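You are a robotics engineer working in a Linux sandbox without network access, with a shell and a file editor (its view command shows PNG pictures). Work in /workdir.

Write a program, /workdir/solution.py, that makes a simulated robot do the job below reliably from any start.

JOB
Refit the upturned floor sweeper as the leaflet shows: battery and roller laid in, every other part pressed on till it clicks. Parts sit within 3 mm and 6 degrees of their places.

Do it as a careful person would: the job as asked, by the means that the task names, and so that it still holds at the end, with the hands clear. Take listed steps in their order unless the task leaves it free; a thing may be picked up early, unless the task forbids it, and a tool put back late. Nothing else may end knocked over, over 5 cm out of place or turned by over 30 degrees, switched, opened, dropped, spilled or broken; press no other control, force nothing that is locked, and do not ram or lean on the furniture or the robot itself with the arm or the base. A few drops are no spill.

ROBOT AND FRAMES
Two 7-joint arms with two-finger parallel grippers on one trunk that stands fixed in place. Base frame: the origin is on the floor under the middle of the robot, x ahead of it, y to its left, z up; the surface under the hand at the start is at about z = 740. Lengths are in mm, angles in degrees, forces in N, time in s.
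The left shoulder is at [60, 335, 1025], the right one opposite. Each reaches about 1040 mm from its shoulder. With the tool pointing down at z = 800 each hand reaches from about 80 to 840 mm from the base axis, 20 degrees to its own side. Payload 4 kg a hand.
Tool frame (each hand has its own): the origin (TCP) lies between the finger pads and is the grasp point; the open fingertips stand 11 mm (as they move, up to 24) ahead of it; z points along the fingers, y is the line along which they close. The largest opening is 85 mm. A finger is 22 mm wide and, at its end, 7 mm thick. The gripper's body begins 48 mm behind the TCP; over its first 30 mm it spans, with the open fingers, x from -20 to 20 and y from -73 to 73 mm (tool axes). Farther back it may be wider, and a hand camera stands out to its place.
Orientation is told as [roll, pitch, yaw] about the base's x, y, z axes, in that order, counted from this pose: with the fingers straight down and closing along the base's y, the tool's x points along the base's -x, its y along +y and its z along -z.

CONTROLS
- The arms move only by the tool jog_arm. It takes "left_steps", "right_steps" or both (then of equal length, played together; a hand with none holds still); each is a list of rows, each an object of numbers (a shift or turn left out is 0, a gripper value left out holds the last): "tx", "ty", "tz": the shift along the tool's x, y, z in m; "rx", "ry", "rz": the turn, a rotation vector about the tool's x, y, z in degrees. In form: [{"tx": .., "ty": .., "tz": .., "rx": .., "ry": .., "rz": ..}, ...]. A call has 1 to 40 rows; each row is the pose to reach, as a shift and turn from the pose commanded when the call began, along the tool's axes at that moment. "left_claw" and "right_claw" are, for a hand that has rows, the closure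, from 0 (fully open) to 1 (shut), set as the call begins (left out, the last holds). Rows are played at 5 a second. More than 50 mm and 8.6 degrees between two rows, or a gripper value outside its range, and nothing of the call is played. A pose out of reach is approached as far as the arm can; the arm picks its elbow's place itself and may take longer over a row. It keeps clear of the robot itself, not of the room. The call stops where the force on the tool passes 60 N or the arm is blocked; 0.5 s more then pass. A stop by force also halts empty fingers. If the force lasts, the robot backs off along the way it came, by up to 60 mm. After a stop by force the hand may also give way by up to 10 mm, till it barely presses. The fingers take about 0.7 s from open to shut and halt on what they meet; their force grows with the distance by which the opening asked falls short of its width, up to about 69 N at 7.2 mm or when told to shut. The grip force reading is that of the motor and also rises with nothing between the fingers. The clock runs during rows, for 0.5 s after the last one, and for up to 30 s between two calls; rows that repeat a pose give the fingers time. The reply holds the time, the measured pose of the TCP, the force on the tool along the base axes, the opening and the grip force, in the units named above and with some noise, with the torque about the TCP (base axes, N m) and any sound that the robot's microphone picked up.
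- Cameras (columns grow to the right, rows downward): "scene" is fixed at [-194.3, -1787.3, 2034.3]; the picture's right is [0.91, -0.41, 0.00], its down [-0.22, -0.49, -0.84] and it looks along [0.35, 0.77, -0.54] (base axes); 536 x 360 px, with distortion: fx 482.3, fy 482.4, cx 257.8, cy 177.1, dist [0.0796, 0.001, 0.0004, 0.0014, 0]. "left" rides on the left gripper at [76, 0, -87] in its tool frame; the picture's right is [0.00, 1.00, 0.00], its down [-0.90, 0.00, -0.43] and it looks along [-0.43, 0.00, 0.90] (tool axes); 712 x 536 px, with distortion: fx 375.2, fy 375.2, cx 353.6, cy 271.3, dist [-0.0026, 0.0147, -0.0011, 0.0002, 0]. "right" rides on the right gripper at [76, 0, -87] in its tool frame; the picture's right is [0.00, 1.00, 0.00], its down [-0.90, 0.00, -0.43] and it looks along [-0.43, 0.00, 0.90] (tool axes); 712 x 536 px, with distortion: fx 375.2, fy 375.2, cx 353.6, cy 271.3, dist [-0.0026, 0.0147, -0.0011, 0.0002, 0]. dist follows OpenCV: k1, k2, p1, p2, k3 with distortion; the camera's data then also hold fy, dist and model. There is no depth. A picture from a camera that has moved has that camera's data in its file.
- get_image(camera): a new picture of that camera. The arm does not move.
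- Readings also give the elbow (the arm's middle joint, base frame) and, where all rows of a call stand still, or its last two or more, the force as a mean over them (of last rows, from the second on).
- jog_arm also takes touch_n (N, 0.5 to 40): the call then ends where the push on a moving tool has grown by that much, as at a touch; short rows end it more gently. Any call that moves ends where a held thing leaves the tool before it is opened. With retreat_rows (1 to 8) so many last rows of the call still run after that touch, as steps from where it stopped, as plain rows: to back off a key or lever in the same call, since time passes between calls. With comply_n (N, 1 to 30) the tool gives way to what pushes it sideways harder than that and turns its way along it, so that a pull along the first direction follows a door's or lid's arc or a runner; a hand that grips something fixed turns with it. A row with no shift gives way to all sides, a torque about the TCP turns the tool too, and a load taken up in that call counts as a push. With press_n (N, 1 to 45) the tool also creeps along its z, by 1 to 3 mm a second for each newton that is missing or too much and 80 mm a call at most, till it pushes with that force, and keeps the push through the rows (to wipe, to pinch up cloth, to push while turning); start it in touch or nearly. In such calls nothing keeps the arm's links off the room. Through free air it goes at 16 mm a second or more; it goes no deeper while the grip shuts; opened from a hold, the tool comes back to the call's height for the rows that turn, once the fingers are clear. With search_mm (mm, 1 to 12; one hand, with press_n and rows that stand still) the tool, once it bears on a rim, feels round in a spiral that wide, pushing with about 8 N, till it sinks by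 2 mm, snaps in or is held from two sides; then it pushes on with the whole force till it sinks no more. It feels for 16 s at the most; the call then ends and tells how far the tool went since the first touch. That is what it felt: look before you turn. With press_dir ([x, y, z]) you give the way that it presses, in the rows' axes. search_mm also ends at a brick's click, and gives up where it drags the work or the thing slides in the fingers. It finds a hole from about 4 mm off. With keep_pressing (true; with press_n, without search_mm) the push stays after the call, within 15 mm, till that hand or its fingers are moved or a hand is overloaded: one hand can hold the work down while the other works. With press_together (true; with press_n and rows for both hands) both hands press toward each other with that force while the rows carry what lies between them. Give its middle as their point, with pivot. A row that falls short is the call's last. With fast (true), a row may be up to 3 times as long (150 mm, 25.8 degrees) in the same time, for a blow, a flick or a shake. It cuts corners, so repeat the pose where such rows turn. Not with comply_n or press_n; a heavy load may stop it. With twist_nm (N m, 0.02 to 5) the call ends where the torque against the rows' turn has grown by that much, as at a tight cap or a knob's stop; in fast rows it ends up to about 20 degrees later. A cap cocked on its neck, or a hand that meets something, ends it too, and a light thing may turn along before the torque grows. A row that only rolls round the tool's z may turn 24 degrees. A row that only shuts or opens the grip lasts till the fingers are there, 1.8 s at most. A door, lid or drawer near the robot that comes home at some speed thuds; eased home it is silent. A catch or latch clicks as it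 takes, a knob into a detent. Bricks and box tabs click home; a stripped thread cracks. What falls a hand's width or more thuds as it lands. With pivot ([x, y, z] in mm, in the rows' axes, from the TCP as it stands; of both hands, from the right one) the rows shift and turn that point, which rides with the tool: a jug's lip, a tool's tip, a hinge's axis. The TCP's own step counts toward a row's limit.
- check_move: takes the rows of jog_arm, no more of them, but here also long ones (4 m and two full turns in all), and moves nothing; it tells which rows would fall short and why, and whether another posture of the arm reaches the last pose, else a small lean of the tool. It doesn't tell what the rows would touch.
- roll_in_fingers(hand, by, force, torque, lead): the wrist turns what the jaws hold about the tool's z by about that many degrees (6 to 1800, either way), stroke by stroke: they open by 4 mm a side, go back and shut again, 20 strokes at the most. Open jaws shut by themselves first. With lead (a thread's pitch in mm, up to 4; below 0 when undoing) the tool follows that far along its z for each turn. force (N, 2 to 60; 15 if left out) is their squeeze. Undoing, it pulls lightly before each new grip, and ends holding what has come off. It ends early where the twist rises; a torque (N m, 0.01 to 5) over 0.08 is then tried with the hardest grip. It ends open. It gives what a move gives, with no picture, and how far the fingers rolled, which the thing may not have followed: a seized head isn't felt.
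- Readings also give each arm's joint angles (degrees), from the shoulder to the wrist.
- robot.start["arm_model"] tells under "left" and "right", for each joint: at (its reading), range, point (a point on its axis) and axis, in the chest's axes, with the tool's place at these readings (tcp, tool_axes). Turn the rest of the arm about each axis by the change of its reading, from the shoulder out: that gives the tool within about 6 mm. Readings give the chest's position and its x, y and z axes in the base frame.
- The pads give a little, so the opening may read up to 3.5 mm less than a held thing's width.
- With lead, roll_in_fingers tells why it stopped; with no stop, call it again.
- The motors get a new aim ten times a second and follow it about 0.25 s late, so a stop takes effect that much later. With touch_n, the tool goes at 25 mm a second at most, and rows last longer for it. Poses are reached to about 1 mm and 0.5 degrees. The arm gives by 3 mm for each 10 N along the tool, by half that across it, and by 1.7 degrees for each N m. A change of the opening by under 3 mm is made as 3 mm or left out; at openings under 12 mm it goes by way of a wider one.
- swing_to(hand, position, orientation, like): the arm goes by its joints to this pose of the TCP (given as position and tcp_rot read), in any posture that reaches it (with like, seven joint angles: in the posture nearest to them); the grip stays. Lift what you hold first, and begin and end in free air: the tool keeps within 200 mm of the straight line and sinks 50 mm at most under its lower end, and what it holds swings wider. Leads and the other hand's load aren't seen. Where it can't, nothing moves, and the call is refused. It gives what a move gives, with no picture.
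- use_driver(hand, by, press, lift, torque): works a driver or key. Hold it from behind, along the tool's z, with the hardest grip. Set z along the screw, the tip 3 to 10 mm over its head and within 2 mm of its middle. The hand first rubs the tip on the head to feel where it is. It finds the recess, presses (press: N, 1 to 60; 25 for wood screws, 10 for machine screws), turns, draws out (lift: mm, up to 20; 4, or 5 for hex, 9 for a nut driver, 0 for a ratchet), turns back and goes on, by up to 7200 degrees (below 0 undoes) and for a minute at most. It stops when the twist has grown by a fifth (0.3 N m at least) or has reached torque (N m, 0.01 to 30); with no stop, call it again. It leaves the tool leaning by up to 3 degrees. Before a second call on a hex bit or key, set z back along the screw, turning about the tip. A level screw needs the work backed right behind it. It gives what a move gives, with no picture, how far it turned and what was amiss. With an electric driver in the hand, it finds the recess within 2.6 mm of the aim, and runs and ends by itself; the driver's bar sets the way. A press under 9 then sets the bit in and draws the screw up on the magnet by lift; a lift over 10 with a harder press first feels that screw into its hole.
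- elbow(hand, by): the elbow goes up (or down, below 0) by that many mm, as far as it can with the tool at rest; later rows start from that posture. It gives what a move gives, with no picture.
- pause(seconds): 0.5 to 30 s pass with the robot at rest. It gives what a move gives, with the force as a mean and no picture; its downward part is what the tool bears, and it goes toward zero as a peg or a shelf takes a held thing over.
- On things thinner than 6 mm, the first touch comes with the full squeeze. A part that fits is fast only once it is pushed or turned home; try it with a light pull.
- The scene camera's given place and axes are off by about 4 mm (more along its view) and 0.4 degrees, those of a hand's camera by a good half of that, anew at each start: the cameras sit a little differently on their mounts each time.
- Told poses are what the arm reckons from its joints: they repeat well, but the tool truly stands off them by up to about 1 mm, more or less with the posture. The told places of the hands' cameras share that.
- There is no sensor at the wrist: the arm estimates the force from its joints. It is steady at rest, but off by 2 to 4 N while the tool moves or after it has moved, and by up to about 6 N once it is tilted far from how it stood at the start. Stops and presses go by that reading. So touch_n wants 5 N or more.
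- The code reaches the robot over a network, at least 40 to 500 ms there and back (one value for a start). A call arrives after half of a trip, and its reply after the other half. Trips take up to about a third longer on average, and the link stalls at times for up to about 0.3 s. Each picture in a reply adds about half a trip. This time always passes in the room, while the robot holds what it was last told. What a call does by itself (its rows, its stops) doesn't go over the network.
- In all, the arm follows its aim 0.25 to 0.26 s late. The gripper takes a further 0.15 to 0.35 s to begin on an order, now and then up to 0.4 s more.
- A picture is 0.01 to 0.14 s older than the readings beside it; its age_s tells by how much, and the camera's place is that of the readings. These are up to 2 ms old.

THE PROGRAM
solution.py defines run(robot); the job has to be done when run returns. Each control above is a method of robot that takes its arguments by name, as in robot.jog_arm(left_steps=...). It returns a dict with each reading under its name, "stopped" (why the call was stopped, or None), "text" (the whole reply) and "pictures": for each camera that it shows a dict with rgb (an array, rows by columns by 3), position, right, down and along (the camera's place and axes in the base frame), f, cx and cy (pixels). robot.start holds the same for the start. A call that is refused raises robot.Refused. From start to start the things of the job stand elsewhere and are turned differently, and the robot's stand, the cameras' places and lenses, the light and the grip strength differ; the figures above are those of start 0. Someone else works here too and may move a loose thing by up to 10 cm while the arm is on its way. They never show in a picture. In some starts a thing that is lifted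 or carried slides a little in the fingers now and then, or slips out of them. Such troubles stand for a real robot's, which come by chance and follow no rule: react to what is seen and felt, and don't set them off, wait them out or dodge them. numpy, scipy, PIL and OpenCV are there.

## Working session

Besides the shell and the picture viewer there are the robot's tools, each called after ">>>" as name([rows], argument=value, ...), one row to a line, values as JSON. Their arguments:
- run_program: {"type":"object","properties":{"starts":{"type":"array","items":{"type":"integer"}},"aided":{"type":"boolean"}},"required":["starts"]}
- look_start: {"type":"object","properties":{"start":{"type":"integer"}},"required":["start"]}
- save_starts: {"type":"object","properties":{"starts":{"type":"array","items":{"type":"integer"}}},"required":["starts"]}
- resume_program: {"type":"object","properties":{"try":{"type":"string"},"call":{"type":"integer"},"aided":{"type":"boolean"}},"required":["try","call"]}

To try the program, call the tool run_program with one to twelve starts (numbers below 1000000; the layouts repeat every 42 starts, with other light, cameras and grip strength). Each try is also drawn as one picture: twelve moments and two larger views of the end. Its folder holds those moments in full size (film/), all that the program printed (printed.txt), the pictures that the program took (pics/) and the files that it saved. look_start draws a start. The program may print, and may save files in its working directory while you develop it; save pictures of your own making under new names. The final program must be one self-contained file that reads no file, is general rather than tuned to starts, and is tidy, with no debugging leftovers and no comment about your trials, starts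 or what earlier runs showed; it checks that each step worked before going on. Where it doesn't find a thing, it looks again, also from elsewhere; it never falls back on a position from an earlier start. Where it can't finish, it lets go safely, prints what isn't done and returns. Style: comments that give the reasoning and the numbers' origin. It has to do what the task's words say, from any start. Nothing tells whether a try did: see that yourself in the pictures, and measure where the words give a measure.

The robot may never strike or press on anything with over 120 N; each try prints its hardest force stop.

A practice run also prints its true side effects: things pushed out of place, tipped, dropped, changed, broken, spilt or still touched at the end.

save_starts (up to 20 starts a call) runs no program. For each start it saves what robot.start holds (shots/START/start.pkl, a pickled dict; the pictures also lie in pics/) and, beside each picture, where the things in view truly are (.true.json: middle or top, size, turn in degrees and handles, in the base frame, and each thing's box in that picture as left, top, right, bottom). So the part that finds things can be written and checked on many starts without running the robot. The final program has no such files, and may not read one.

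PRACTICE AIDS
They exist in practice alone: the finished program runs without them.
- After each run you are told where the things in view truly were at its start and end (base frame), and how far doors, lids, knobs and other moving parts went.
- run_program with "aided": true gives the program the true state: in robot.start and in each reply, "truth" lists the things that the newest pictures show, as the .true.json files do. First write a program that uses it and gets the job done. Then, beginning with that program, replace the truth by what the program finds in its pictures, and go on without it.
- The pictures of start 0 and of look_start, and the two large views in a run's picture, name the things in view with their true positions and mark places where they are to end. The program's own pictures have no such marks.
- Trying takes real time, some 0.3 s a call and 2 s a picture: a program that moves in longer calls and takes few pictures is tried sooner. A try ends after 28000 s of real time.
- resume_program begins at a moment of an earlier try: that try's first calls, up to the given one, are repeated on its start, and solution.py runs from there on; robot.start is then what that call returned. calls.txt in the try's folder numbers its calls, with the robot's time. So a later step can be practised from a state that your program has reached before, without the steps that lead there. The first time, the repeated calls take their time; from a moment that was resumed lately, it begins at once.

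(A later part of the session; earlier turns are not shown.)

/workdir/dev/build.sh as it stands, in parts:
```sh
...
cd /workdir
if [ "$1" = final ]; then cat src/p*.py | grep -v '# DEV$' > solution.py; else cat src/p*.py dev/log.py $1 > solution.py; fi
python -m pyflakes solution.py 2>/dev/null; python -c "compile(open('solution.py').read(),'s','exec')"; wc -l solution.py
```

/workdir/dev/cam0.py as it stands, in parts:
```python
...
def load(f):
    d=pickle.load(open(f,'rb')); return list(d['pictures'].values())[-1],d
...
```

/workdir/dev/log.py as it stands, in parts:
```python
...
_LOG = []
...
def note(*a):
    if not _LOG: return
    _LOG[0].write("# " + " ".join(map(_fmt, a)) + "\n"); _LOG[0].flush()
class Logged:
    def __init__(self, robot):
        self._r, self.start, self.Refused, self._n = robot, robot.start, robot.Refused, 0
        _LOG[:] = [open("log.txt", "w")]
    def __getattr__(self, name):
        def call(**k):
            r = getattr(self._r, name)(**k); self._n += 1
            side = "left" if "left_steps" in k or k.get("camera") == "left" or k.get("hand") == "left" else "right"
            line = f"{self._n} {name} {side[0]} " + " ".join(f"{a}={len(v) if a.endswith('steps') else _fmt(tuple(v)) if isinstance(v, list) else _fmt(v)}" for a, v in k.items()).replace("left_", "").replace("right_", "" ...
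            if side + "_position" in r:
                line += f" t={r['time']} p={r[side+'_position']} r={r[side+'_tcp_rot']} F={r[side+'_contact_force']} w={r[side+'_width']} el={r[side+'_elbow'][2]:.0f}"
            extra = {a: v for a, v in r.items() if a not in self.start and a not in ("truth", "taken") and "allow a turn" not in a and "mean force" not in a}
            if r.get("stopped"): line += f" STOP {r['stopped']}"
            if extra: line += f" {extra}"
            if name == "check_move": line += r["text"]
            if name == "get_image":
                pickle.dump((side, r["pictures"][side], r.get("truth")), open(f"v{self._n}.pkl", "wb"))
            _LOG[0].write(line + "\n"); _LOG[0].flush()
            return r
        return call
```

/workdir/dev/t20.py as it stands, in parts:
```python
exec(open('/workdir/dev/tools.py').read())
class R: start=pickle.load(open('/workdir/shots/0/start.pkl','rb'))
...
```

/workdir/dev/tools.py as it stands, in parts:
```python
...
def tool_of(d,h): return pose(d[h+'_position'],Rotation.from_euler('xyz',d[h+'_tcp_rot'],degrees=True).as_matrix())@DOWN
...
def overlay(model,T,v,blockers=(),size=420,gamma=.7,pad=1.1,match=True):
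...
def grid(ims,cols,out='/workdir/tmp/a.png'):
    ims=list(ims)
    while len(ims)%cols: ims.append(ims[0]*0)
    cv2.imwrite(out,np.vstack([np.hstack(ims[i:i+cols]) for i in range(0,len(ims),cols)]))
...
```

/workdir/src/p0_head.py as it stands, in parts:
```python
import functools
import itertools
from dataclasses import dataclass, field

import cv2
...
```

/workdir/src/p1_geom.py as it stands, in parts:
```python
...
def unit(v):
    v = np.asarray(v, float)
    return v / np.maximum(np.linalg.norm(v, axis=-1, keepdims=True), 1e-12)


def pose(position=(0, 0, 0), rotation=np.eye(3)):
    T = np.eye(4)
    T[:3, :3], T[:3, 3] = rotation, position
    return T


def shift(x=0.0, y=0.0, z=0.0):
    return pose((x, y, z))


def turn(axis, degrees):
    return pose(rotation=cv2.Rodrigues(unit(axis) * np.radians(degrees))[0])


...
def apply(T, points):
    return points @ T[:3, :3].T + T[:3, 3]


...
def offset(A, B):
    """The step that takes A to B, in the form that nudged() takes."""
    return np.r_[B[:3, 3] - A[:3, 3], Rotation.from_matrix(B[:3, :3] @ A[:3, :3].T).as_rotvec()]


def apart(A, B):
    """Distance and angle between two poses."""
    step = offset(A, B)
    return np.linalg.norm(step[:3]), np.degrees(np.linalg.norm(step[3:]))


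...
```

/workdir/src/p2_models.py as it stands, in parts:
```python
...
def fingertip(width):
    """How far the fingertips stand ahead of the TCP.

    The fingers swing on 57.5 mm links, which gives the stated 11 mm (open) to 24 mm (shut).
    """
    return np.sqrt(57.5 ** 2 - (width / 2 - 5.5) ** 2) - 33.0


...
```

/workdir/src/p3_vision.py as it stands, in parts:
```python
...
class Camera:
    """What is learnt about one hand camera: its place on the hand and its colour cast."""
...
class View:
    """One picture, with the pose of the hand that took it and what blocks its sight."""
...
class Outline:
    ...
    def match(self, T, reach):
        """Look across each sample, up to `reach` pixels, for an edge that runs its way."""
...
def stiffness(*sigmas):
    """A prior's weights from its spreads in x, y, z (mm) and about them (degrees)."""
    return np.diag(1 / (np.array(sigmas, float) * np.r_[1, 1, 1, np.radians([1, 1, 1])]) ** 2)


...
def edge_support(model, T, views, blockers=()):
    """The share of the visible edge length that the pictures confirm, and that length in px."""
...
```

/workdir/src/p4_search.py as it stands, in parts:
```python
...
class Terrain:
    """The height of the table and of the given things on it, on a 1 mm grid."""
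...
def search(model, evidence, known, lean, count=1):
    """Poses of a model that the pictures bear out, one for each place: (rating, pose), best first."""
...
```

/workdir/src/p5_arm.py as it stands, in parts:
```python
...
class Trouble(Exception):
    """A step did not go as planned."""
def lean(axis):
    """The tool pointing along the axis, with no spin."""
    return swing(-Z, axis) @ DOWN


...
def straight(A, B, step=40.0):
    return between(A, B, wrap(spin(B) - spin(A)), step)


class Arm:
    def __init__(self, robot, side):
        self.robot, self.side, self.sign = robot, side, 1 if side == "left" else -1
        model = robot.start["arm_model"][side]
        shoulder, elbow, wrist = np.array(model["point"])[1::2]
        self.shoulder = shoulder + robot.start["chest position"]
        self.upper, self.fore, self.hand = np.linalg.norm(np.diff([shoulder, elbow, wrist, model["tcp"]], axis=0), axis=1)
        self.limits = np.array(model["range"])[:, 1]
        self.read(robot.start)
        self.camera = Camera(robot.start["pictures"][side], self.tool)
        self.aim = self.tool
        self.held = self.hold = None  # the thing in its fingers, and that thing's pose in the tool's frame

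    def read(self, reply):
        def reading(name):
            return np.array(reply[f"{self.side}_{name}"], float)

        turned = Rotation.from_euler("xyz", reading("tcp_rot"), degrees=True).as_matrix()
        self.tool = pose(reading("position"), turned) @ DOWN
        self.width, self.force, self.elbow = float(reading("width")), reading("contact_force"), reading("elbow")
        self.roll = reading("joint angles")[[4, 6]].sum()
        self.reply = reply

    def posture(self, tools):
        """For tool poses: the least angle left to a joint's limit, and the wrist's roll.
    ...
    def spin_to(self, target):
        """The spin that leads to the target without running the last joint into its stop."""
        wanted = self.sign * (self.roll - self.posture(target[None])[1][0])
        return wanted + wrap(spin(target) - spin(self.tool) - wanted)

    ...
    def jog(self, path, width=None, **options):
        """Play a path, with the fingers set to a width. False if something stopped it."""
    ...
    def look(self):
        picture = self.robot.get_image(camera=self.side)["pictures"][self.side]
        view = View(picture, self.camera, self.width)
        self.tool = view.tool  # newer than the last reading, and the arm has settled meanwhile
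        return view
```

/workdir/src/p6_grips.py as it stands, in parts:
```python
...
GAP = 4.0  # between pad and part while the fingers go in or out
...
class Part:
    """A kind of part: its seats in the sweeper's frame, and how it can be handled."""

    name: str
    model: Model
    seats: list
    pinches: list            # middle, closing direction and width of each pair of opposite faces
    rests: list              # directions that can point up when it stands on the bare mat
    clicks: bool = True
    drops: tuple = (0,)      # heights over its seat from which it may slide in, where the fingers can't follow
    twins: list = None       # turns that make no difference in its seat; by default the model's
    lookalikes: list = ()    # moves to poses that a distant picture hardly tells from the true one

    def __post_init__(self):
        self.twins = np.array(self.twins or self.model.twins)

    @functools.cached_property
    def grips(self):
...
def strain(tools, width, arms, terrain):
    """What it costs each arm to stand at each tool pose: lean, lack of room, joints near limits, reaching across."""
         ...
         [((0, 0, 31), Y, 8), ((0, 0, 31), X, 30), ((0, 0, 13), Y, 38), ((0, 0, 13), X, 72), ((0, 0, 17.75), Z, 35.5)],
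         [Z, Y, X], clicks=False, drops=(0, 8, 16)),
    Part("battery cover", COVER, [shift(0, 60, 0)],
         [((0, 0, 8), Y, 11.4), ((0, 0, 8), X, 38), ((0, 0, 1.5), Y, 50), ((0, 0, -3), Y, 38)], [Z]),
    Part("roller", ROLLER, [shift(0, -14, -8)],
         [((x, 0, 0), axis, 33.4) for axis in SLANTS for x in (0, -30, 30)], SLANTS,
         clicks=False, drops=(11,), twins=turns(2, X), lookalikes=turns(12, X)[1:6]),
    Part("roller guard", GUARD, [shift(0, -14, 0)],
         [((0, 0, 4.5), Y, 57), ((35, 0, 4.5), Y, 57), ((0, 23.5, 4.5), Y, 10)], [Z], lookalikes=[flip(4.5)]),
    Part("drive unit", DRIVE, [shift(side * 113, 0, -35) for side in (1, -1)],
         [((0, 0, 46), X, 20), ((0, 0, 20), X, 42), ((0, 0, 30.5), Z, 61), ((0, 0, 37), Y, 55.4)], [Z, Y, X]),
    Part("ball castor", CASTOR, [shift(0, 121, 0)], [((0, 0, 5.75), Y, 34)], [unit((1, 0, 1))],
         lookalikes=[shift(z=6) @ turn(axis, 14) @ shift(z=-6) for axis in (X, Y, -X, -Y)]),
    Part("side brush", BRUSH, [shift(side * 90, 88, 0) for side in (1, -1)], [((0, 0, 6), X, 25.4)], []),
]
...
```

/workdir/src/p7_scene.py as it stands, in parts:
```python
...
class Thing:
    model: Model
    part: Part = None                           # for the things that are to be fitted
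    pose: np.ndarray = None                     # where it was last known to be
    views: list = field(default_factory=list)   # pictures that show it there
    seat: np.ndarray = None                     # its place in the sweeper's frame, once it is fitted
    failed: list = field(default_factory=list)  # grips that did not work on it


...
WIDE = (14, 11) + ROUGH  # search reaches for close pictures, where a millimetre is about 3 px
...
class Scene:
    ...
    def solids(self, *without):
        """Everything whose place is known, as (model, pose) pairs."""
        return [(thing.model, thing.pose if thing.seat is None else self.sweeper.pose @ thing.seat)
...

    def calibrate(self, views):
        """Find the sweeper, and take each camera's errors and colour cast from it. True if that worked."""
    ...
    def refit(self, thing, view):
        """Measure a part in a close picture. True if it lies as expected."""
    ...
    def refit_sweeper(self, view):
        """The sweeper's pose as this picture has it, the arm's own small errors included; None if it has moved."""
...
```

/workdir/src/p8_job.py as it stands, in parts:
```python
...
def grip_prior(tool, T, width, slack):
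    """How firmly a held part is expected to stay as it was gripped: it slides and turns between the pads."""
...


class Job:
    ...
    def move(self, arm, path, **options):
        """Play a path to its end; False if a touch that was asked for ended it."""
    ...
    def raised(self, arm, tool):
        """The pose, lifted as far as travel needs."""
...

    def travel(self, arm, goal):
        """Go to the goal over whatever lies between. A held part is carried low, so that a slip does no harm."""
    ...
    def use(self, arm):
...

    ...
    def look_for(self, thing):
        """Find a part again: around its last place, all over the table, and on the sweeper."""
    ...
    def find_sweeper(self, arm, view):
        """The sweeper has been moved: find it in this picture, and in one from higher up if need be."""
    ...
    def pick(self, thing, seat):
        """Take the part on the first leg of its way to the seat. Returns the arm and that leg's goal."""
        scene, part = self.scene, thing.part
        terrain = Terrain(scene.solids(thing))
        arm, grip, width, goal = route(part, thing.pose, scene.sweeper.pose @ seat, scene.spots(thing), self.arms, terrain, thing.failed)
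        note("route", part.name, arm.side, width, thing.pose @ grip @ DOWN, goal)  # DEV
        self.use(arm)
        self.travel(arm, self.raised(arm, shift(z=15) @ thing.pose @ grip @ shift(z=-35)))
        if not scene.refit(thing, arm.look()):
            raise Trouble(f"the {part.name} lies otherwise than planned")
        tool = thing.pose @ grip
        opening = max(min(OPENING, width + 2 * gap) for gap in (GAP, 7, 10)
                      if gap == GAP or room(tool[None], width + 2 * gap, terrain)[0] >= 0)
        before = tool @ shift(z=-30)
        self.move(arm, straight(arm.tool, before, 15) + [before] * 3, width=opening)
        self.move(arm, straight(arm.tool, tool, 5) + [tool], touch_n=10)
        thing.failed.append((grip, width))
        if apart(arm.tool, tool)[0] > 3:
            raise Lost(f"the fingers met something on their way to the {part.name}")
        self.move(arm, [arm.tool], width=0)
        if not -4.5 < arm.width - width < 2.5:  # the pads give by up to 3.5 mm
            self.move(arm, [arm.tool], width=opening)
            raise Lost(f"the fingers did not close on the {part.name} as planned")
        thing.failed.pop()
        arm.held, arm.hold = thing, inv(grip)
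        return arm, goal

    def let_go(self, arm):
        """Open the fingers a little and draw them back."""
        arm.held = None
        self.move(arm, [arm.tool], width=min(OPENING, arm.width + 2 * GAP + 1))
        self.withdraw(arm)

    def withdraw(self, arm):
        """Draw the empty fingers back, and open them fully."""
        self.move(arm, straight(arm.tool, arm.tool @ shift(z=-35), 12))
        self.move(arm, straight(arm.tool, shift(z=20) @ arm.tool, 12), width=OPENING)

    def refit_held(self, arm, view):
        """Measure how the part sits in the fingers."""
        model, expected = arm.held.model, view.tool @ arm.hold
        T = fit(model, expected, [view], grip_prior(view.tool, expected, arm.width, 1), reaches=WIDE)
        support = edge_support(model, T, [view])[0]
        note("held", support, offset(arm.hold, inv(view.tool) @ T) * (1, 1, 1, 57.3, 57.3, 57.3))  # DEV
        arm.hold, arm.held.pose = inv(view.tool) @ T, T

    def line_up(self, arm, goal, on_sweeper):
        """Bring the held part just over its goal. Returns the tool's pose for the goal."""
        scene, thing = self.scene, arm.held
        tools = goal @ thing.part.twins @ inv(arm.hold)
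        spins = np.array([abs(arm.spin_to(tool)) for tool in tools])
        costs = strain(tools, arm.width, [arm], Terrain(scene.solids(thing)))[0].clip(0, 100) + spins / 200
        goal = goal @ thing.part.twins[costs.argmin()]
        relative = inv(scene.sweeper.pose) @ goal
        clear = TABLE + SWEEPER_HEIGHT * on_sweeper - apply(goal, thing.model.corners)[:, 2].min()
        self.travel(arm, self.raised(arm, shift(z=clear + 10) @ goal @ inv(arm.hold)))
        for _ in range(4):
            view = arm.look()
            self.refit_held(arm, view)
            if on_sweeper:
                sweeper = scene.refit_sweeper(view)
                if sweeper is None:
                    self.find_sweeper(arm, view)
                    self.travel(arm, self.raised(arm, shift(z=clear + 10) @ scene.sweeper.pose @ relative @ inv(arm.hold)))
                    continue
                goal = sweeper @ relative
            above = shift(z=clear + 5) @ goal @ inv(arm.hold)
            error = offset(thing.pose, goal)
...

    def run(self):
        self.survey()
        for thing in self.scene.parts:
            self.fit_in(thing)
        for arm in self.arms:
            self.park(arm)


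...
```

View /workdir/tmp/a.png

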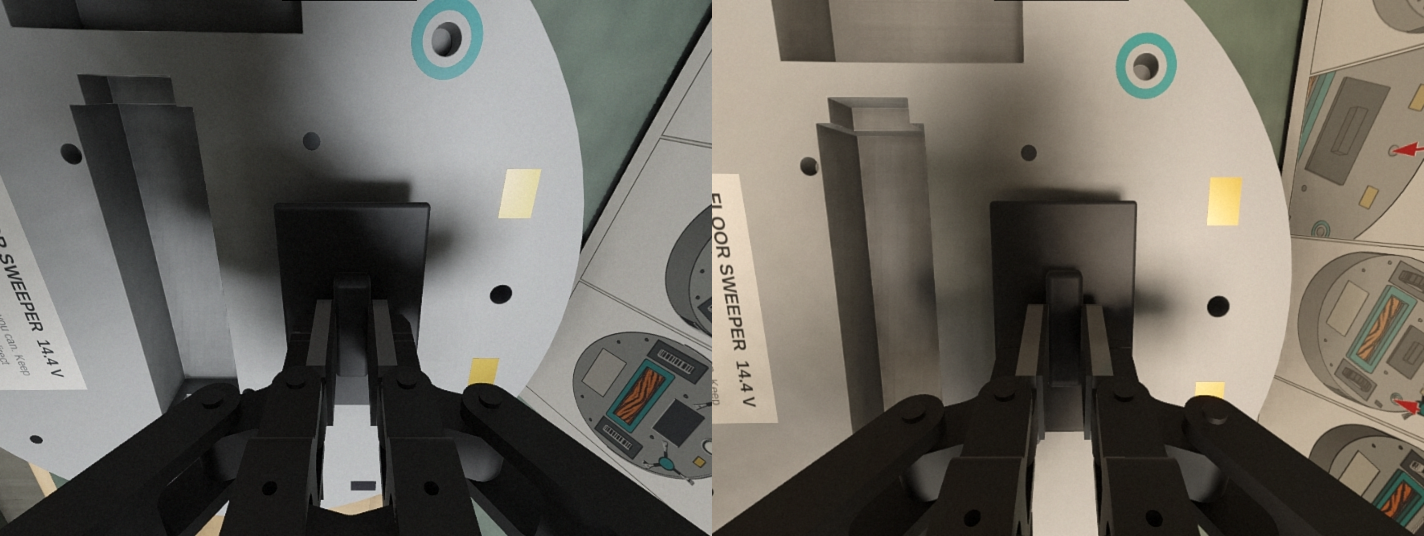

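```bash
cd /workdir; cat >> dev/tools.py <<'E'

class FakeRobot:
    pass
def runviews(run,upto=27):
    """Rebuild cameras and scene from a run's survey pictures."""
    import re,os
    s=int(run.split('start')[1])%42
    lines=open(f'/workdir/runs/{run}/log.txt').read().splitlines()
    widths={};w={'l':85,'r':85};tools={};last={}
    for l in lines:
        m=re.match(r'(\d+) (\w+) (\w) ',l)
        if not m: continue
        k=re.search(r' p=(\[.*?\]) r=(\[.*?\]) .* w=([\d.]+)',l)
        if k: w[m[3]]=float(k[3]); last[m[3]]=pose(eval(k[1]),Rotation.from_euler('xyz',eval(k[2]),degrees=True).as_matrix())@DOWN
        if m[2]=='get_image': widths[int(m[1])]=w[m[3]]; tools[int(m[1])]=last.get(m[3])
    cams={};V={};truth={}
    st=pickle.load(open(f'/workdir/runs/{run}/start.pkl','rb')) if os.path.exists(f'/workdir/runs/{run}/start.pkl') else pickle.load(open(f'/workdir/shots/{s}/start.pkl','rb'))
    for h in('left','right'): cams[h]=Camera(st['pictures'][h],tool_of(st,h))
    for n in widths:
        side,p,tr=pickle.load(open(f'/workdir/runs/{run}/v{n}.pkl','rb'))
        V[n]=View(p,cams[side],widths[n]); truth[n]=tr
    sc=Scene(); sv=[View(st['pictures'][h],cams[h],85) for h in cams]+[v for n,v in V.items() if n<upto]
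    sc.calibrate(sv)
    return V,sc,truth,sv
E
cat > dev/t21.py <<'E'
exec(open('/workdir/dev/tools.py').read())
ims=[]
for run,n0,n,tool in (('012_start10',71,76,([634.4, -186.8, 787.1],[-0.2, -0.4, -91.8])),('012_start5',44,50,([697.6, -221.3, 789.6],[1.6, 14.9, 90.6]))):
    V,sc,truth,sv=runviews(run,27)
    tool=pose(tool[0],Rotation.from_euler('xyz',tool[1],degrees=True).as_matrix())@DOWN
    T0={'012_start10':pose((633.8,-186.8,757.7),Rotation.from_euler('xyz',[-0.1, -0.2, -91.7],degrees=True).as_matrix()),'012_start5':pose((696.5, -227.3, 758.1),Rotation.from_euler('xyz',[1.4, -0.1, 90.3],degrees=True).as_matrix())}[run]
    T0=fit(COVER,T0,[V[n0]],stiffness(5,5,2,4,4,5),reaches=FINE)
    ims.append(overlay(COVER,T0,V[n0],size=520,gamma=.5))
    hold=inv(tool)@T0; v=V[n]; E=v.tool@hold
    ims.append(overlay(COVER,E,v,size=520,gamma=.5))
    for reaches in (FINE,ROUGH,WIDE):
        T=fit(COVER,E,[v],grip_prior(v.tool,E,12,1),reaches=reaches)
        print(run,edge_support(COVER,E,[v]),edge_support(COVER,T,[v]),offset(hold,inv(v.tool)@T)*(1,1,1,57.3,57.3,57.3))
    ims.append(overlay(COVER,T,v,size=520,gamma=.5))
grid(ims,3)
E
OMP_NUM_THREADS=1 python dev/t21.py
```

```text
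012_start10 (np.float64(0.29575504630128946), np.float64(708.2542748981296)) (np.float64(0.5164326900311581), np.float64(691.7825361959146)) [-0.63  1.03  0.7  -1.23 -0.55 -0.47]
012_start10 (np.float64(0.29575504630128946), np.float64(708.2542748981296)) (np.float64(0.6204025740611104), np.float64(699.076207516318)) [-1.06  0.9   0.39 -1.81  0.61  0.26]
012_start10 (np.float64(0.29575504630128946), np.float64(708.2542748981296)) (np.float64(0.5865511194472107), np.float64(733.3499818519675)) [-2.12  1.35  1.63  1.9   0.25 -0.93]
012_start5 (np.float64(0.3678533733293278), np.float64(553.38324103023)) (np.float64(0.6402322371558236), np.float64(545.3681666329212)) [-0.24 -0.39  0.03  1.13 -0.3  -0.02]
012_start5 (np.float64(0.3678533733293278), np.float64(553.38324103023)) (np.float64(0.6526553885919586), np.float64(693.0130635775579)) [-1.49 -0.46  0.43  0.44  1.01 -0.08]
012_start5 (np.float64(0.3678533733293278), np.float64(553.38324103023)) (np.float64(0.6530794708490786), np.float64(693.0510350283458)) [-1.49 -0.46  0.41  0.26  1.03 -0.14]
```

View /workdir/tmp/a.png

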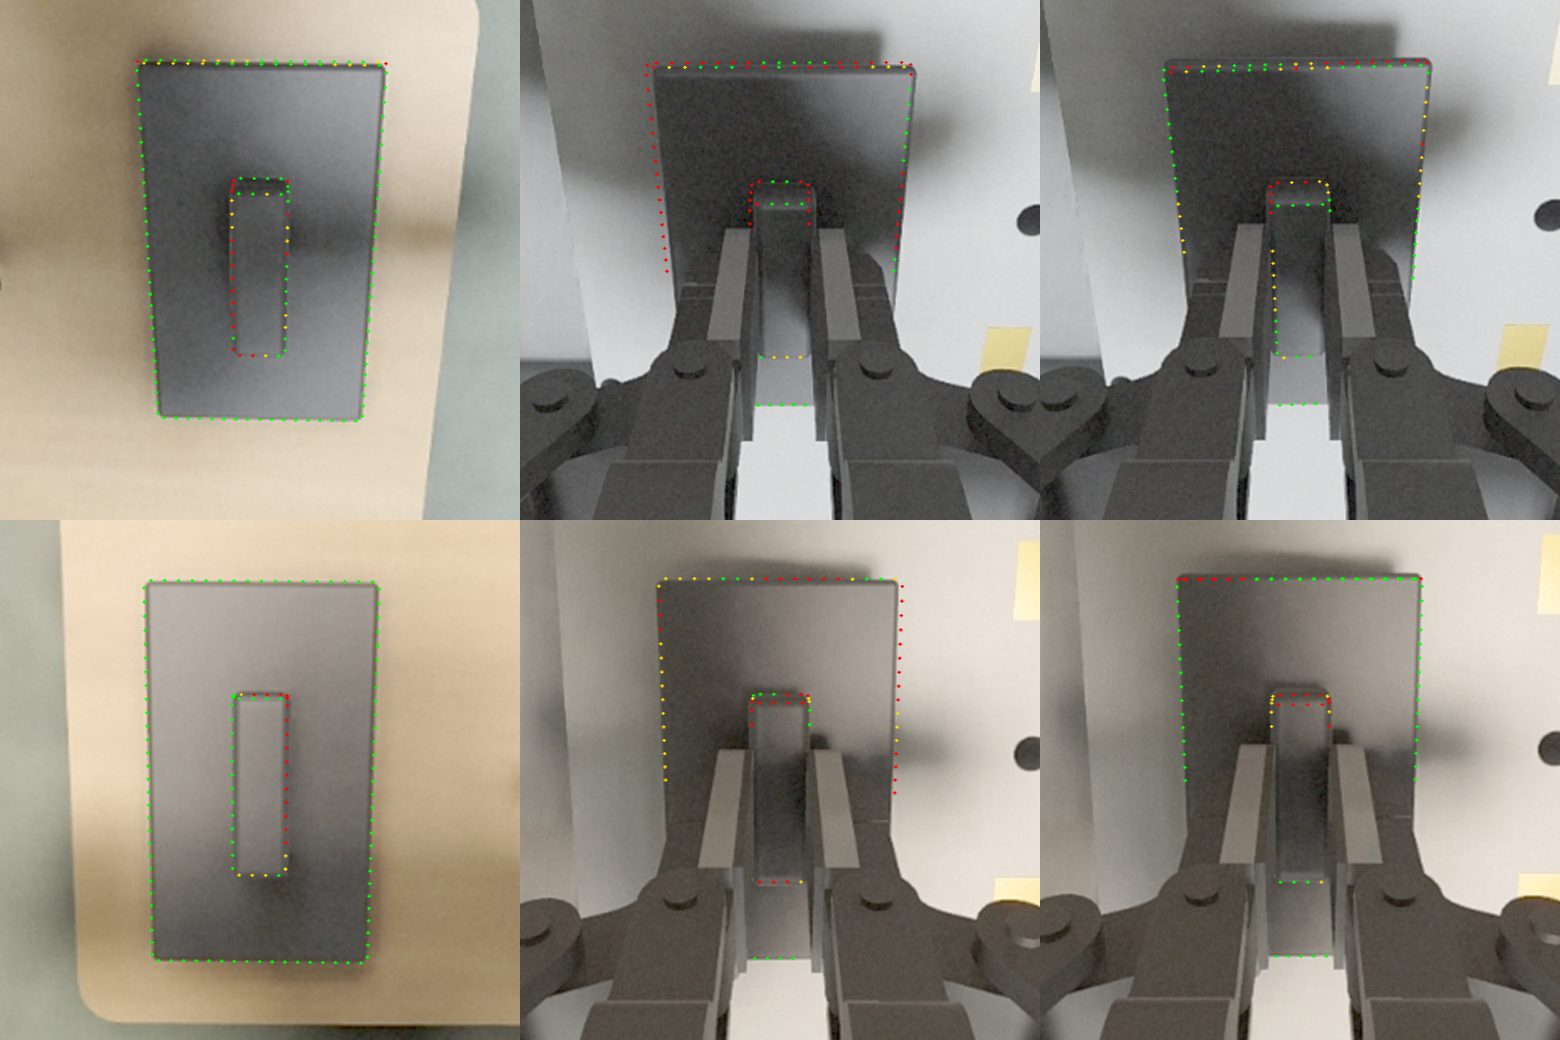

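```bash
cd /workdir; python - <<'E'
import re
p='src/p8_job.py'; s=open(p).read()
a=s.index("    def let_go(self, arm):"); b=s.index("    def run(self):")
new='''    def let_go(self, arm):
        """Open the fingers a little and draw them back."""
        arm.held = None
        self.move(arm, [arm.tool], width=min(OPENING, arm.width + 2 * GAP + 1))
        self.withdraw(arm)

    def withdraw(self, arm):
        """Draw the empty fingers back, and open them fully."""
        back = arm.tool @ shift(z=-35)
        if not arm.jog(straight(arm.tool, back, 12)):  # after a push, the first rows only take that push off
            self.move(arm, straight(arm.tool, back, 12))
        self.move(arm, straight(arm.tool, shift(z=20) @ arm.tool, 12), width=OPENING)

    def refit_held(self, arm, view):
        """Measure how the part sits in the fingers."""
        model, expected = arm.held.model, view.tool @ arm.hold
        fits = [fit(model, expected, [view], grip_prior(view.tool, expected, arm.width, 1), reaches=reaches) for reaches in (FINE, WIDE)]
        supports = [edge_support(model, T, [view])[0] for T in fits]
        T = fits[int(supports[1] > supports[0] + 0.12)]
        note("held", *supports, offset(arm.hold, inv(view.tool) @ T) * (1, 1, 1, 57.3, 57.3, 57.3))  # DEV
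        record("held", name=arm.held.part.name, expected=expected, T=T, view=view)  # DEV
        arm.hold, arm.held.pose = inv(view.tool) @ T, T

    def line_up(self, arm, goal, on_sweeper):
        """Bring the held part just over its goal. Returns that goal, as last seen."""
        scene, thing = self.scene, arm.held
        tools = goal @ thing.part.twins @ inv(arm.hold)
        spins = np.array([abs(arm.spin_to(tool)) for tool in tools])
        costs = strain(tools, arm.width, [arm], Terrain(scene.solids(thing)))[0].clip(0, 100) + spins / 200
        goal = goal @ thing.part.twins[costs.argmin()]
        relative = inv(scene.sweeper.pose) @ goal
        clear = TABLE + SWEEPER_HEIGHT * on_sweeper - apply(goal, thing.model.corners)[:, 2].min()
        self.travel(arm, self.raised(arm, shift(z=clear + 10) @ goal @ inv(arm.hold)))
        for _ in range(4):
            view = arm.look()
            self.refit_held(arm, view)
            if on_sweeper:
                sweeper = scene.refit_sweeper(view)
                if sweeper is None:
                    self.find_sweeper(arm, view)
                    self.travel(arm, self.raised(arm, shift(z=clear + 10) @ scene.sweeper.pose @ relative @ inv(arm.hold)))
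                    continue
                goal = sweeper @ relative
                record("goal", goal=goal)  # DEV
            error = offset(thing.pose, goal)
            note("error", error * (1, 1, 1, 57.3, 57.3, 57.3))  # DEV
            above = shift(z=clear + 4) @ goal
            self.move(arm, straight(arm.tool, above @ inv(arm.hold), 5) + [above @ inv(arm.hold)])
            if not on_sweeper or (np.linalg.norm(error[:2]) < 2.5 and np.linalg.norm(error[3:]) < 0.04):
                break
        for _ in range(4 * on_sweeper):  # the joints stick, so that a move ends up to 1 mm off
            miss = offset(thing.pose, above)[:3] * (1, 1, 0)
            note("miss", miss)  # DEV
            if np.linalg.norm(miss) < 0.5:
                break
            self.move(arm, [shift(*0.7 * miss) @ arm.tool] * 2)
        return goal

    def lower(self, arm, goal):
        """Lower the held part straight down to its goal. Returns how far over it the part has stopped."""
        end = shift(z=goal[2, 3] - arm.held.pose[2, 3]) @ arm.tool
        self.move(arm, straight(arm.tool, end, 3) + [end], touch_n=8)
        note("down", offset(arm.held.pose, goal)[:3])  # DEV
        return arm.held.pose[2, 3] - goal[2, 3]

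    def press(self, arm, force, **options):
        """Push straight down, then ease off: the arm is a spring, and would go on pushing."""
        self.move(arm, [arm.tool] * 8, press_n=force, press_dir=-Z, **options)
        self.move(arm, [arm.tool] * 5, press_n=4, press_dir=-Z)

    def insert(self, arm, goal):
        """Put the held part into its seat, and press it home if it is of the kind that clicks."""
        thing = arm.held
        goal = self.line_up(arm, goal, True)
        arm.sounds.clear()
        if self.lower(arm, goal) > 3:  # a catch holds a part up by under 2 mm, a rim by 5 mm or more
            self.press(arm, 10, search_mm=5)
            note("searched", offset(thing.pose, goal)[:3])  # DEV
        for force in 30, 45:
            if thing.part.clicks and "snap" not in arm.sounds and thing.pose[2, 3] - goal[2, 3] < 3.5:
                self.press(arm, force)
                note("pressed", offset(thing.pose, goal)[:3])  # DEV
        record("seated", tool=arm.tool, sounds=list(arm.sounds))  # DEV
        thing.clicked = "snap" in arm.sounds

    def press_home(self, thing, seat):
        """Press a part that stands in its seat with the shut fingertips."""
        scene = self.scene
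        for point in thing.part.pushes:
            top = apply(scene.sweeper.pose @ seat, np.array(point, float))
            terrain = Terrain(scene.solids())
            tools = np.array([shift(*top + 10 * Z) @ lean(slope * unit(top * (1, 1, 0)) - Z) @ turn(Z, yaw) @ shift(z=-fingertip(0))
                              for slope in (0, 0.2, 0.4) for yaw in range(0, 360, 30)])
            costs = strain(tools, 0, self.arms, terrain)
            which, index = np.unravel_index(costs.argmin(), costs.shape)
            arm = self.arms[which]
            self.use(arm)
            self.travel(arm, self.raised(arm, shift(z=15) @ tools[index]))
            self.move(arm, straight(arm.tool, tools[index], 5), width=0)
            arm.sounds.clear()
            self.move(arm, straight(arm.tool, shift(z=-12) @ arm.tool, 3), touch_n=8)
            self.press(arm, 45)
            thing.clicked |= "snap" in arm.sounds
            self.withdraw(arm)
        self.inspect(arm, thing)

    def inspect(self, arm, thing):
        """Measure a part that has just been let go, and the sweeper with it."""
        view = arm.look()
        self.scene.refit_sweeper(view)
        self.scene.refit(thing, view)

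    def advance(self, thing, seat):
        """One leg of a part's way: pick it up, then set it down turned or put it into its seat."""
        arm, goal = self.pick(thing, seat)
        last = apart(goal, self.scene.sweeper.pose @ seat)[0] < 20
        if last:
            self.insert(arm, goal)
        else:
            self.lower(arm, shift(z=-2) @ self.line_up(arm, goal, False))
        self.let_go(arm)
        if last:
            if thing.pose[2, 3] - goal[2, 3] < 3:  # from there it slides down by itself
                thing.pose = shift(z=(self.scene.sweeper.pose @ seat)[2, 3] - thing.pose[2, 3]) @ thing.pose
            self.inspect(arm, thing)

    def fit_in(self, thing):
        """Bring one part into its seat, starting over whenever something goes wrong."""
        scene, part = self.scene, thing.part
        seats = [seat for seat in part.seats if not any(seat is other.seat for other in scene.parts)]
        lost = thing.pose is None
        for _ in range(8):
            if lost and not self.look_for(thing):
                raise Trouble(f"the {part.name} was not found")
            lost = False
            seat = min(seats, key=lambda seat: apart(scene.sweeper.pose @ seat, thing.pose)[0])
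            error = min((offset(scene.sweeper.pose @ seat @ twin, thing.pose) for twin in part.twins), key=lambda e: np.linalg.norm(e[3:]))
            note("state", part.name, error * (1, 1, 1, 57.3, 57.3, 57.3), thing.clicked)  # DEV
            stands_in = np.linalg.norm(error[:2]) < 3 and error[2] < 3 + 2 * part.clicks and np.degrees(np.linalg.norm(error[3:])) < 6 + 4 * part.clicks
            if stands_in and (thing.clicked or not part.clicks):
                thing.seat = seat
                return
            try:
                if stands_in:
                    self.press_home(thing, seat)
                else:
                    self.advance(thing, seat)
            except Trouble as trouble:
                note("TROUBLE", trouble)  # DEV
                lost = isinstance(trouble, Lost)
                for arm in self.arms:
                    if arm.held:
                        raise
                    if arm.width < OPENING - 2:
                        self.withdraw(arm)
        raise Trouble(f"the {part.name} would not go into its place")

'''
s=s[:a]+new+s[b:]
s=s.replace("        arm.held, arm.hold = thing, inv(grip)\n","        arm.held, arm.hold, thing.clicked = thing, inv(grip), False\n")
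open(p,'w').write(s)

p='src/p5_arm.py'; s=open(p).read()
s=s.replace("""        self.read(robot.start)
""","""        self.sounds = []
        self.read(robot.start)
""")
s=s.replace("""        self.reply = reply
""","""        self.reply = reply
        self.sounds += re.findall(r"\\w+", str(reply.get("heard", "")))
""")
open(p,'w').write(s)
p='src/p0_head.py'; s=open(p).read()
s=s.replace("import itertools\n","import itertools\nimport re\n")
open(p,'w').write(s)
p='src/p7_scene.py'; s=open(p).read()
s=s.replace("    failed: list =","    clicked: bool = False                       # whether it was heard to snap home\n    failed: list =")
open(p,'w').write(s)
p='src/p6_grips.py'; s=open(p).read()
s=s.replace("    clicks: bool = True\n","    pushes: list = ()        # where fingertips can press it home, if it is of the kind that clicks\n")
s=s.replace("""        self.twins = np.array(self.twins or self.model.twins)
""","""        self.twins, self.clicks = np.array(self.twins or self.model.twins), bool(self.pushes)
""")
s=s.replace("[Z, Y, X], clicks=False, drops","[Z, Y, X], drops")
s=s.replace("((0, 0, -3), Y, 38)], [Z]),","((0, 0, -3), Y, 38)], [Z], [(0, 0, 12.6)]),")
s=s.replace("         clicks=False, drops=(11,)","         drops=(11,)")
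s=s.replace("((0, 23.5, 4.5), Y, 10)], [Z], lookalikes","((0, 23.5, 4.5), Y, 10)], [Z],\n         [(55, 23.5, 9), (-55, -23.5, 9)], lookalikes")
s=s.replace("((0, 0, 37), Y, 55.4)], [Z, Y, X]),","((0, 0, 37), Y, 55.4)],\n         [Z, Y, X], [(0, 0, 61)]),")
s=s.replace("[unit((1, 0, 1))],\n","[unit((1, 0, 1))], [(0, 0, 24)],\n")
s=s.replace("X, 25.4)], []),","X, 25.4)], [], [(0, 0, 12)]),")
open(p,'w').write(s)

p='dev/log.py'; s=open(p).read()
s=s.replace("class Logged:",'''_REC = []
def record(kind, view=None, **k):
    if not _LOG: return
    if view is not None: k.update(error=view.camera.error.copy(), white=view.camera.white.copy())
    _REC.append((kind, _LOG[1]._n, k)); pickle.dump(_REC, open("rec.pkl", "wb"))
class Logged:''')
s=s.replace('''_LOG[:] = [open("log.txt", "w")]''','''_LOG[:] = [open("log.txt", "w"), self]
        pickle.dump(robot.start, open("start.pkl", "wb"))''')
s=s.replace('''pickle.dump((side, r["pictures"][side], r.get("truth")), open(f"v{self._n}.pkl", "wb"))''','''pickle.dump((side, r["pictures"][side], r.get("truth")), open(f"v{self._n}.pkl", "wb"))
            if "search_mm" in k: line += " | " + " ".join(l for l in r["text"].splitlines() if not l.startswith(("left", "right_", "time", "chest", "right joints")))''')
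open(p,'w').write(s)
E
echo 'def record(*a,**k): pass' >> dev/tools.py; dev/build.sh; df -h /workdir | tail -1; du -sh runs
```

```text
1604 solution.py
/dev/vda        252G  2.4G   79G   3% /
867M	runs
```

>>> run_program(starts=[2,5,10,3], aided=true)

```text
start 2: the program ran to its end; ended at 291 s after 140 calls; force stops 0; side effects: sweeper drive1 is still touched; picture: runs/014_start2/film.png
truly, at the start (base frame, mm): floor sweeper middle [584.0, -14.0, 775.0], turned -93.0 degrees; battery pack middle [683.0, 225.0, 776.0], turned -90.0 degrees; brush roller middle [488.0, 480.0, 757.0], turned 174.0 degrees; battery cover middle [694.0, -279.0, 761.0], turned -93.0 degrees; roller guard middle [547.0, -374.0, 759.0], turned -3.0 degrees; drive unit middle [439.0, 261.0, 779.0], turned 139.0 degrees; side brush middle [591.0, 225.0, 759.0], turned -90.0 degrees; drive unit middle [487.0, -268.0, 788.0], turned -3.0 degrees; side brush middle [603.0, -274.0, 759.0], turned -93.0 degrees; ball castor middle [796.0, 326.0, 757.0], turned 74.0 degrees; roller board middle [580.0, 260.0, 749.0], turned -90.0 degrees; guard board middle [590.0, -314.0, 749.0], turned -93.0 degrees
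truly, at the end (base frame, mm): floor sweeper middle [582.0, 21.0, 832.0], turned -94.0 degrees; brush roller middle [569.0, 9.0, 857.0], turned -94.0 degrees; battery cover middle [642.0, 1.0, 865.0], turned -94.0 degrees; roller guard middle [569.0, 6.0, 866.0], turned 86.0 degrees; drive unit middle [590.0, 109.0, 909.0], turned 86.0 degrees; side brush middle [591.0, 225.0, 759.0], turned -90.0 degrees; drive unit middle [487.0, -268.0, 788.0], turned -3.0 degrees; side brush middle [603.0, -274.0, 759.0], turned -93.0 degrees; roller board middle [580.0, 260.0, 749.0], turned -90.0 degrees; sweeper leaflet middle [883.0, -134.0, 873.0], turned -96.0 degrees; guard board middle [590.0, -314.0, 749.0], turned -93.0 degrees
Not done: the sweeper is not where it was

start 5: the program ran to its end; ended at 200 s after 81 calls; force stops 0; side effects: none; picture: runs/014_start5/film.png
truly, at the start (base frame, mm): floor sweeper middle [614.0, 9.0, 775.0], turned -90.0 degrees; battery pack middle [677.0, 266.0, 776.0], turned -88.0 degrees; brush roller middle [551.0, 453.0, 757.0], turned 179.0 degrees; battery cover middle [697.0, -227.0, 761.0], turned -90.0 degrees; roller guard middle [555.0, -329.0, 759.0], turned 0.0 degrees; drive unit middle [473.0, 283.0, 779.0], turned 93.0 degrees; side brush middle [585.0, 263.0, 759.0], turned -88.0 degrees; drive unit middle [466.0, -231.0, 779.0], turned 115.0 degrees; side brush middle [605.0, -227.0, 759.0], turned -90.0 degrees; ball castor middle [671.0, 363.0, 763.0], turned -88.0 degrees; roller board middle [573.0, 297.0, 749.0], turned -88.0 degrees; guard board middle [595.0, -267.0, 749.0], turned -90.0 degrees
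truly, at the end (base frame, mm): floor sweeper middle [607.0, 3.0, 775.0], turned -89.0 degrees; brush roller middle [593.0, 2.0, 802.0], turned -89.0 degrees; battery cover middle [667.0, 4.0, 814.0], turned 91.0 degrees; roller guard middle [555.0, -329.0, 759.0], turned 0.0 degrees; drive unit middle [473.0, 283.0, 779.0], turned 93.0 degrees; side brush middle [585.0, 263.0, 759.0], turned -88.0 degrees; drive unit middle [466.0, -231.0, 779.0], turned 113.0 degrees; side brush middle [605.0, -227.0, 759.0], turned -90.0 degrees; ball castor middle [671.0, 363.0, 763.0], turned -88.0 degrees; guard board middle [595.0, -267.0, 749.0], turned -90.0 degrees; sweeper leaflet middle [884.0, -10.0, 873.0], turned -92.0 degrees; roller board middle [573.0, 297.0, 749.0], turned -88.0 degrees
Not done: the roller guard would not go into its place

start 10: the program ran to its end; ended at 333 s after 153 calls; force stops 0; side effects: sweeper drive2 is still touched; picture: runs/014_start10/film.png
truly, at the start (base frame, mm): floor sweeper middle [535.0, 56.0, 775.0], turned -89.0 degrees; battery pack middle [615.0, 342.0, 776.0], turned -87.0 degrees; brush roller middle [488.0, 460.0, 775.0], turned 40.0 degrees; battery cover middle [633.0, -187.0, 761.0], turned -92.0 degrees; roller guard middle [399.0, -329.0, 755.0], turned 94.0 degrees; drive unit middle [392.0, 300.0, 779.0], turned 144.0 degrees; side brush middle [523.0, 337.0, 759.0], turned -87.0 degrees; drive unit middle [426.0, -181.0, 788.0], turned -2.0 degrees; side brush middle [542.0, -184.0, 759.0], turned -92.0 degrees; ball castor middle [606.0, 439.0, 763.0], turned -87.0 degrees; roller board middle [510.0, 372.0, 749.0], turned -87.0 degrees; guard board middle [530.0, -224.0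, 749.0], turned -92.0 degrees; sweeper leaflet middle [842.0, 138.0, 873.0], turned -101.0 degrees
truly, at the end (base frame, mm): floor sweeper middle [531.0, 18.0, 833.0], turned -88.0 degrees; brush roller middle [518.0, 30.0, 858.0], turned -88.0 degrees; battery cover middle [592.0, 36.0, 866.0], turned -88.0 degrees; roller guard middle [518.0, 34.0, 867.0], turned 92.0 degrees; drive unit middle [392.0, 300.0, 779.0], turned 143.0 degrees; side brush middle [523.0, 337.0, 759.0], turned -87.0 degrees; drive unit middle [536.0, -70.0, 910.0], turned -88.0 degrees; side brush middle [542.0, -184.0, 759.0], turned -92.0 degrees; ball castor middle [606.0, 439.0, 763.0], turned -87.0 degrees; guard board middle [530.0, -224.0, 749.0], turned -92.0 degrees; roller board middle [510.0, 372.0, 749.0], turned -87.0 degrees; sweeper leaflet middle [842.0, 138.0, 873.0], turned -101.0 degrees
Not done: the sweeper is not where it was

start 3: the program ran to its end; ended at 427 s after 185 calls; force stops 0; side effects: sweeper drive1 is still touched; picture: runs/014_start3/film.png
truly, at the start (base frame, mm): floor sweeper middle [572.0, -23.0, 775.0], turned -92.0 degrees; battery pack middle [616.0, 217.0, 776.0], turned -92.0 degrees; brush roller middle [487.0, 361.0, 774.0], turned -103.0 degrees; battery cover middle [644.0, -267.0, 761.0], turned -84.0 degrees; roller guard middle [514.0, -383.0, 759.0], turned 6.0 degrees; drive unit middle [399.0, 223.0, 779.0], turned 80.0 degrees; side brush middle [524.0, 220.0, 759.0], turned -92.0 degrees; drive unit middle [431.0, -279.0, 779.0], turned -88.0 degrees; side brush middle [554.0, -277.0, 759.0], turned -84.0 degrees; ball castor middle [681.0, 421.0, 757.0], turned -107.0 degrees; guard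 board middle [547.0, -317.0, 749.0], turned -84.0 degrees; roller board middle [514.0, 255.0, 749.0], turned -92.0 degrees
truly, at the end (base frame, mm): floor sweeper middle [573.0, -15.0, 775.0], turned -94.0 degrees; brush roller middle [559.0, -13.0, 802.0], turned -94.0 degrees; battery cover middle [633.0, -19.0, 814.0], turned -94.0 degrees; roller guard middle [559.0, -14.0, 812.0], turned 86.0 degrees; drive unit middle [707.0, 232.0, 821.0], turned 7.0 degrees; drive unit middle [431.0, -279.0, 779.0], turned -81.0 degrees; side brush middle [554.0, -277.0, 759.0], turned -84.0 degrees; ball castor middle [681.0, 421.0, 757.0], turned -107.0 degrees; roller board middle [514.0, 255.0, 749.0], turned -92.0 degrees; sweeper leaflet middle [843.0, -23.0, 873.0], turned -89.0 degrees; guard board middle [547.0, -317.0, 749.0], turned -84.0 degrees; peg board middle [575.0, 278.0, 466.0], turned -90.0 degrees; tall peg middle [463.0, 338.0, 493.0], turned -90.0 degrees
Not done: the left arm did not get through: None
```

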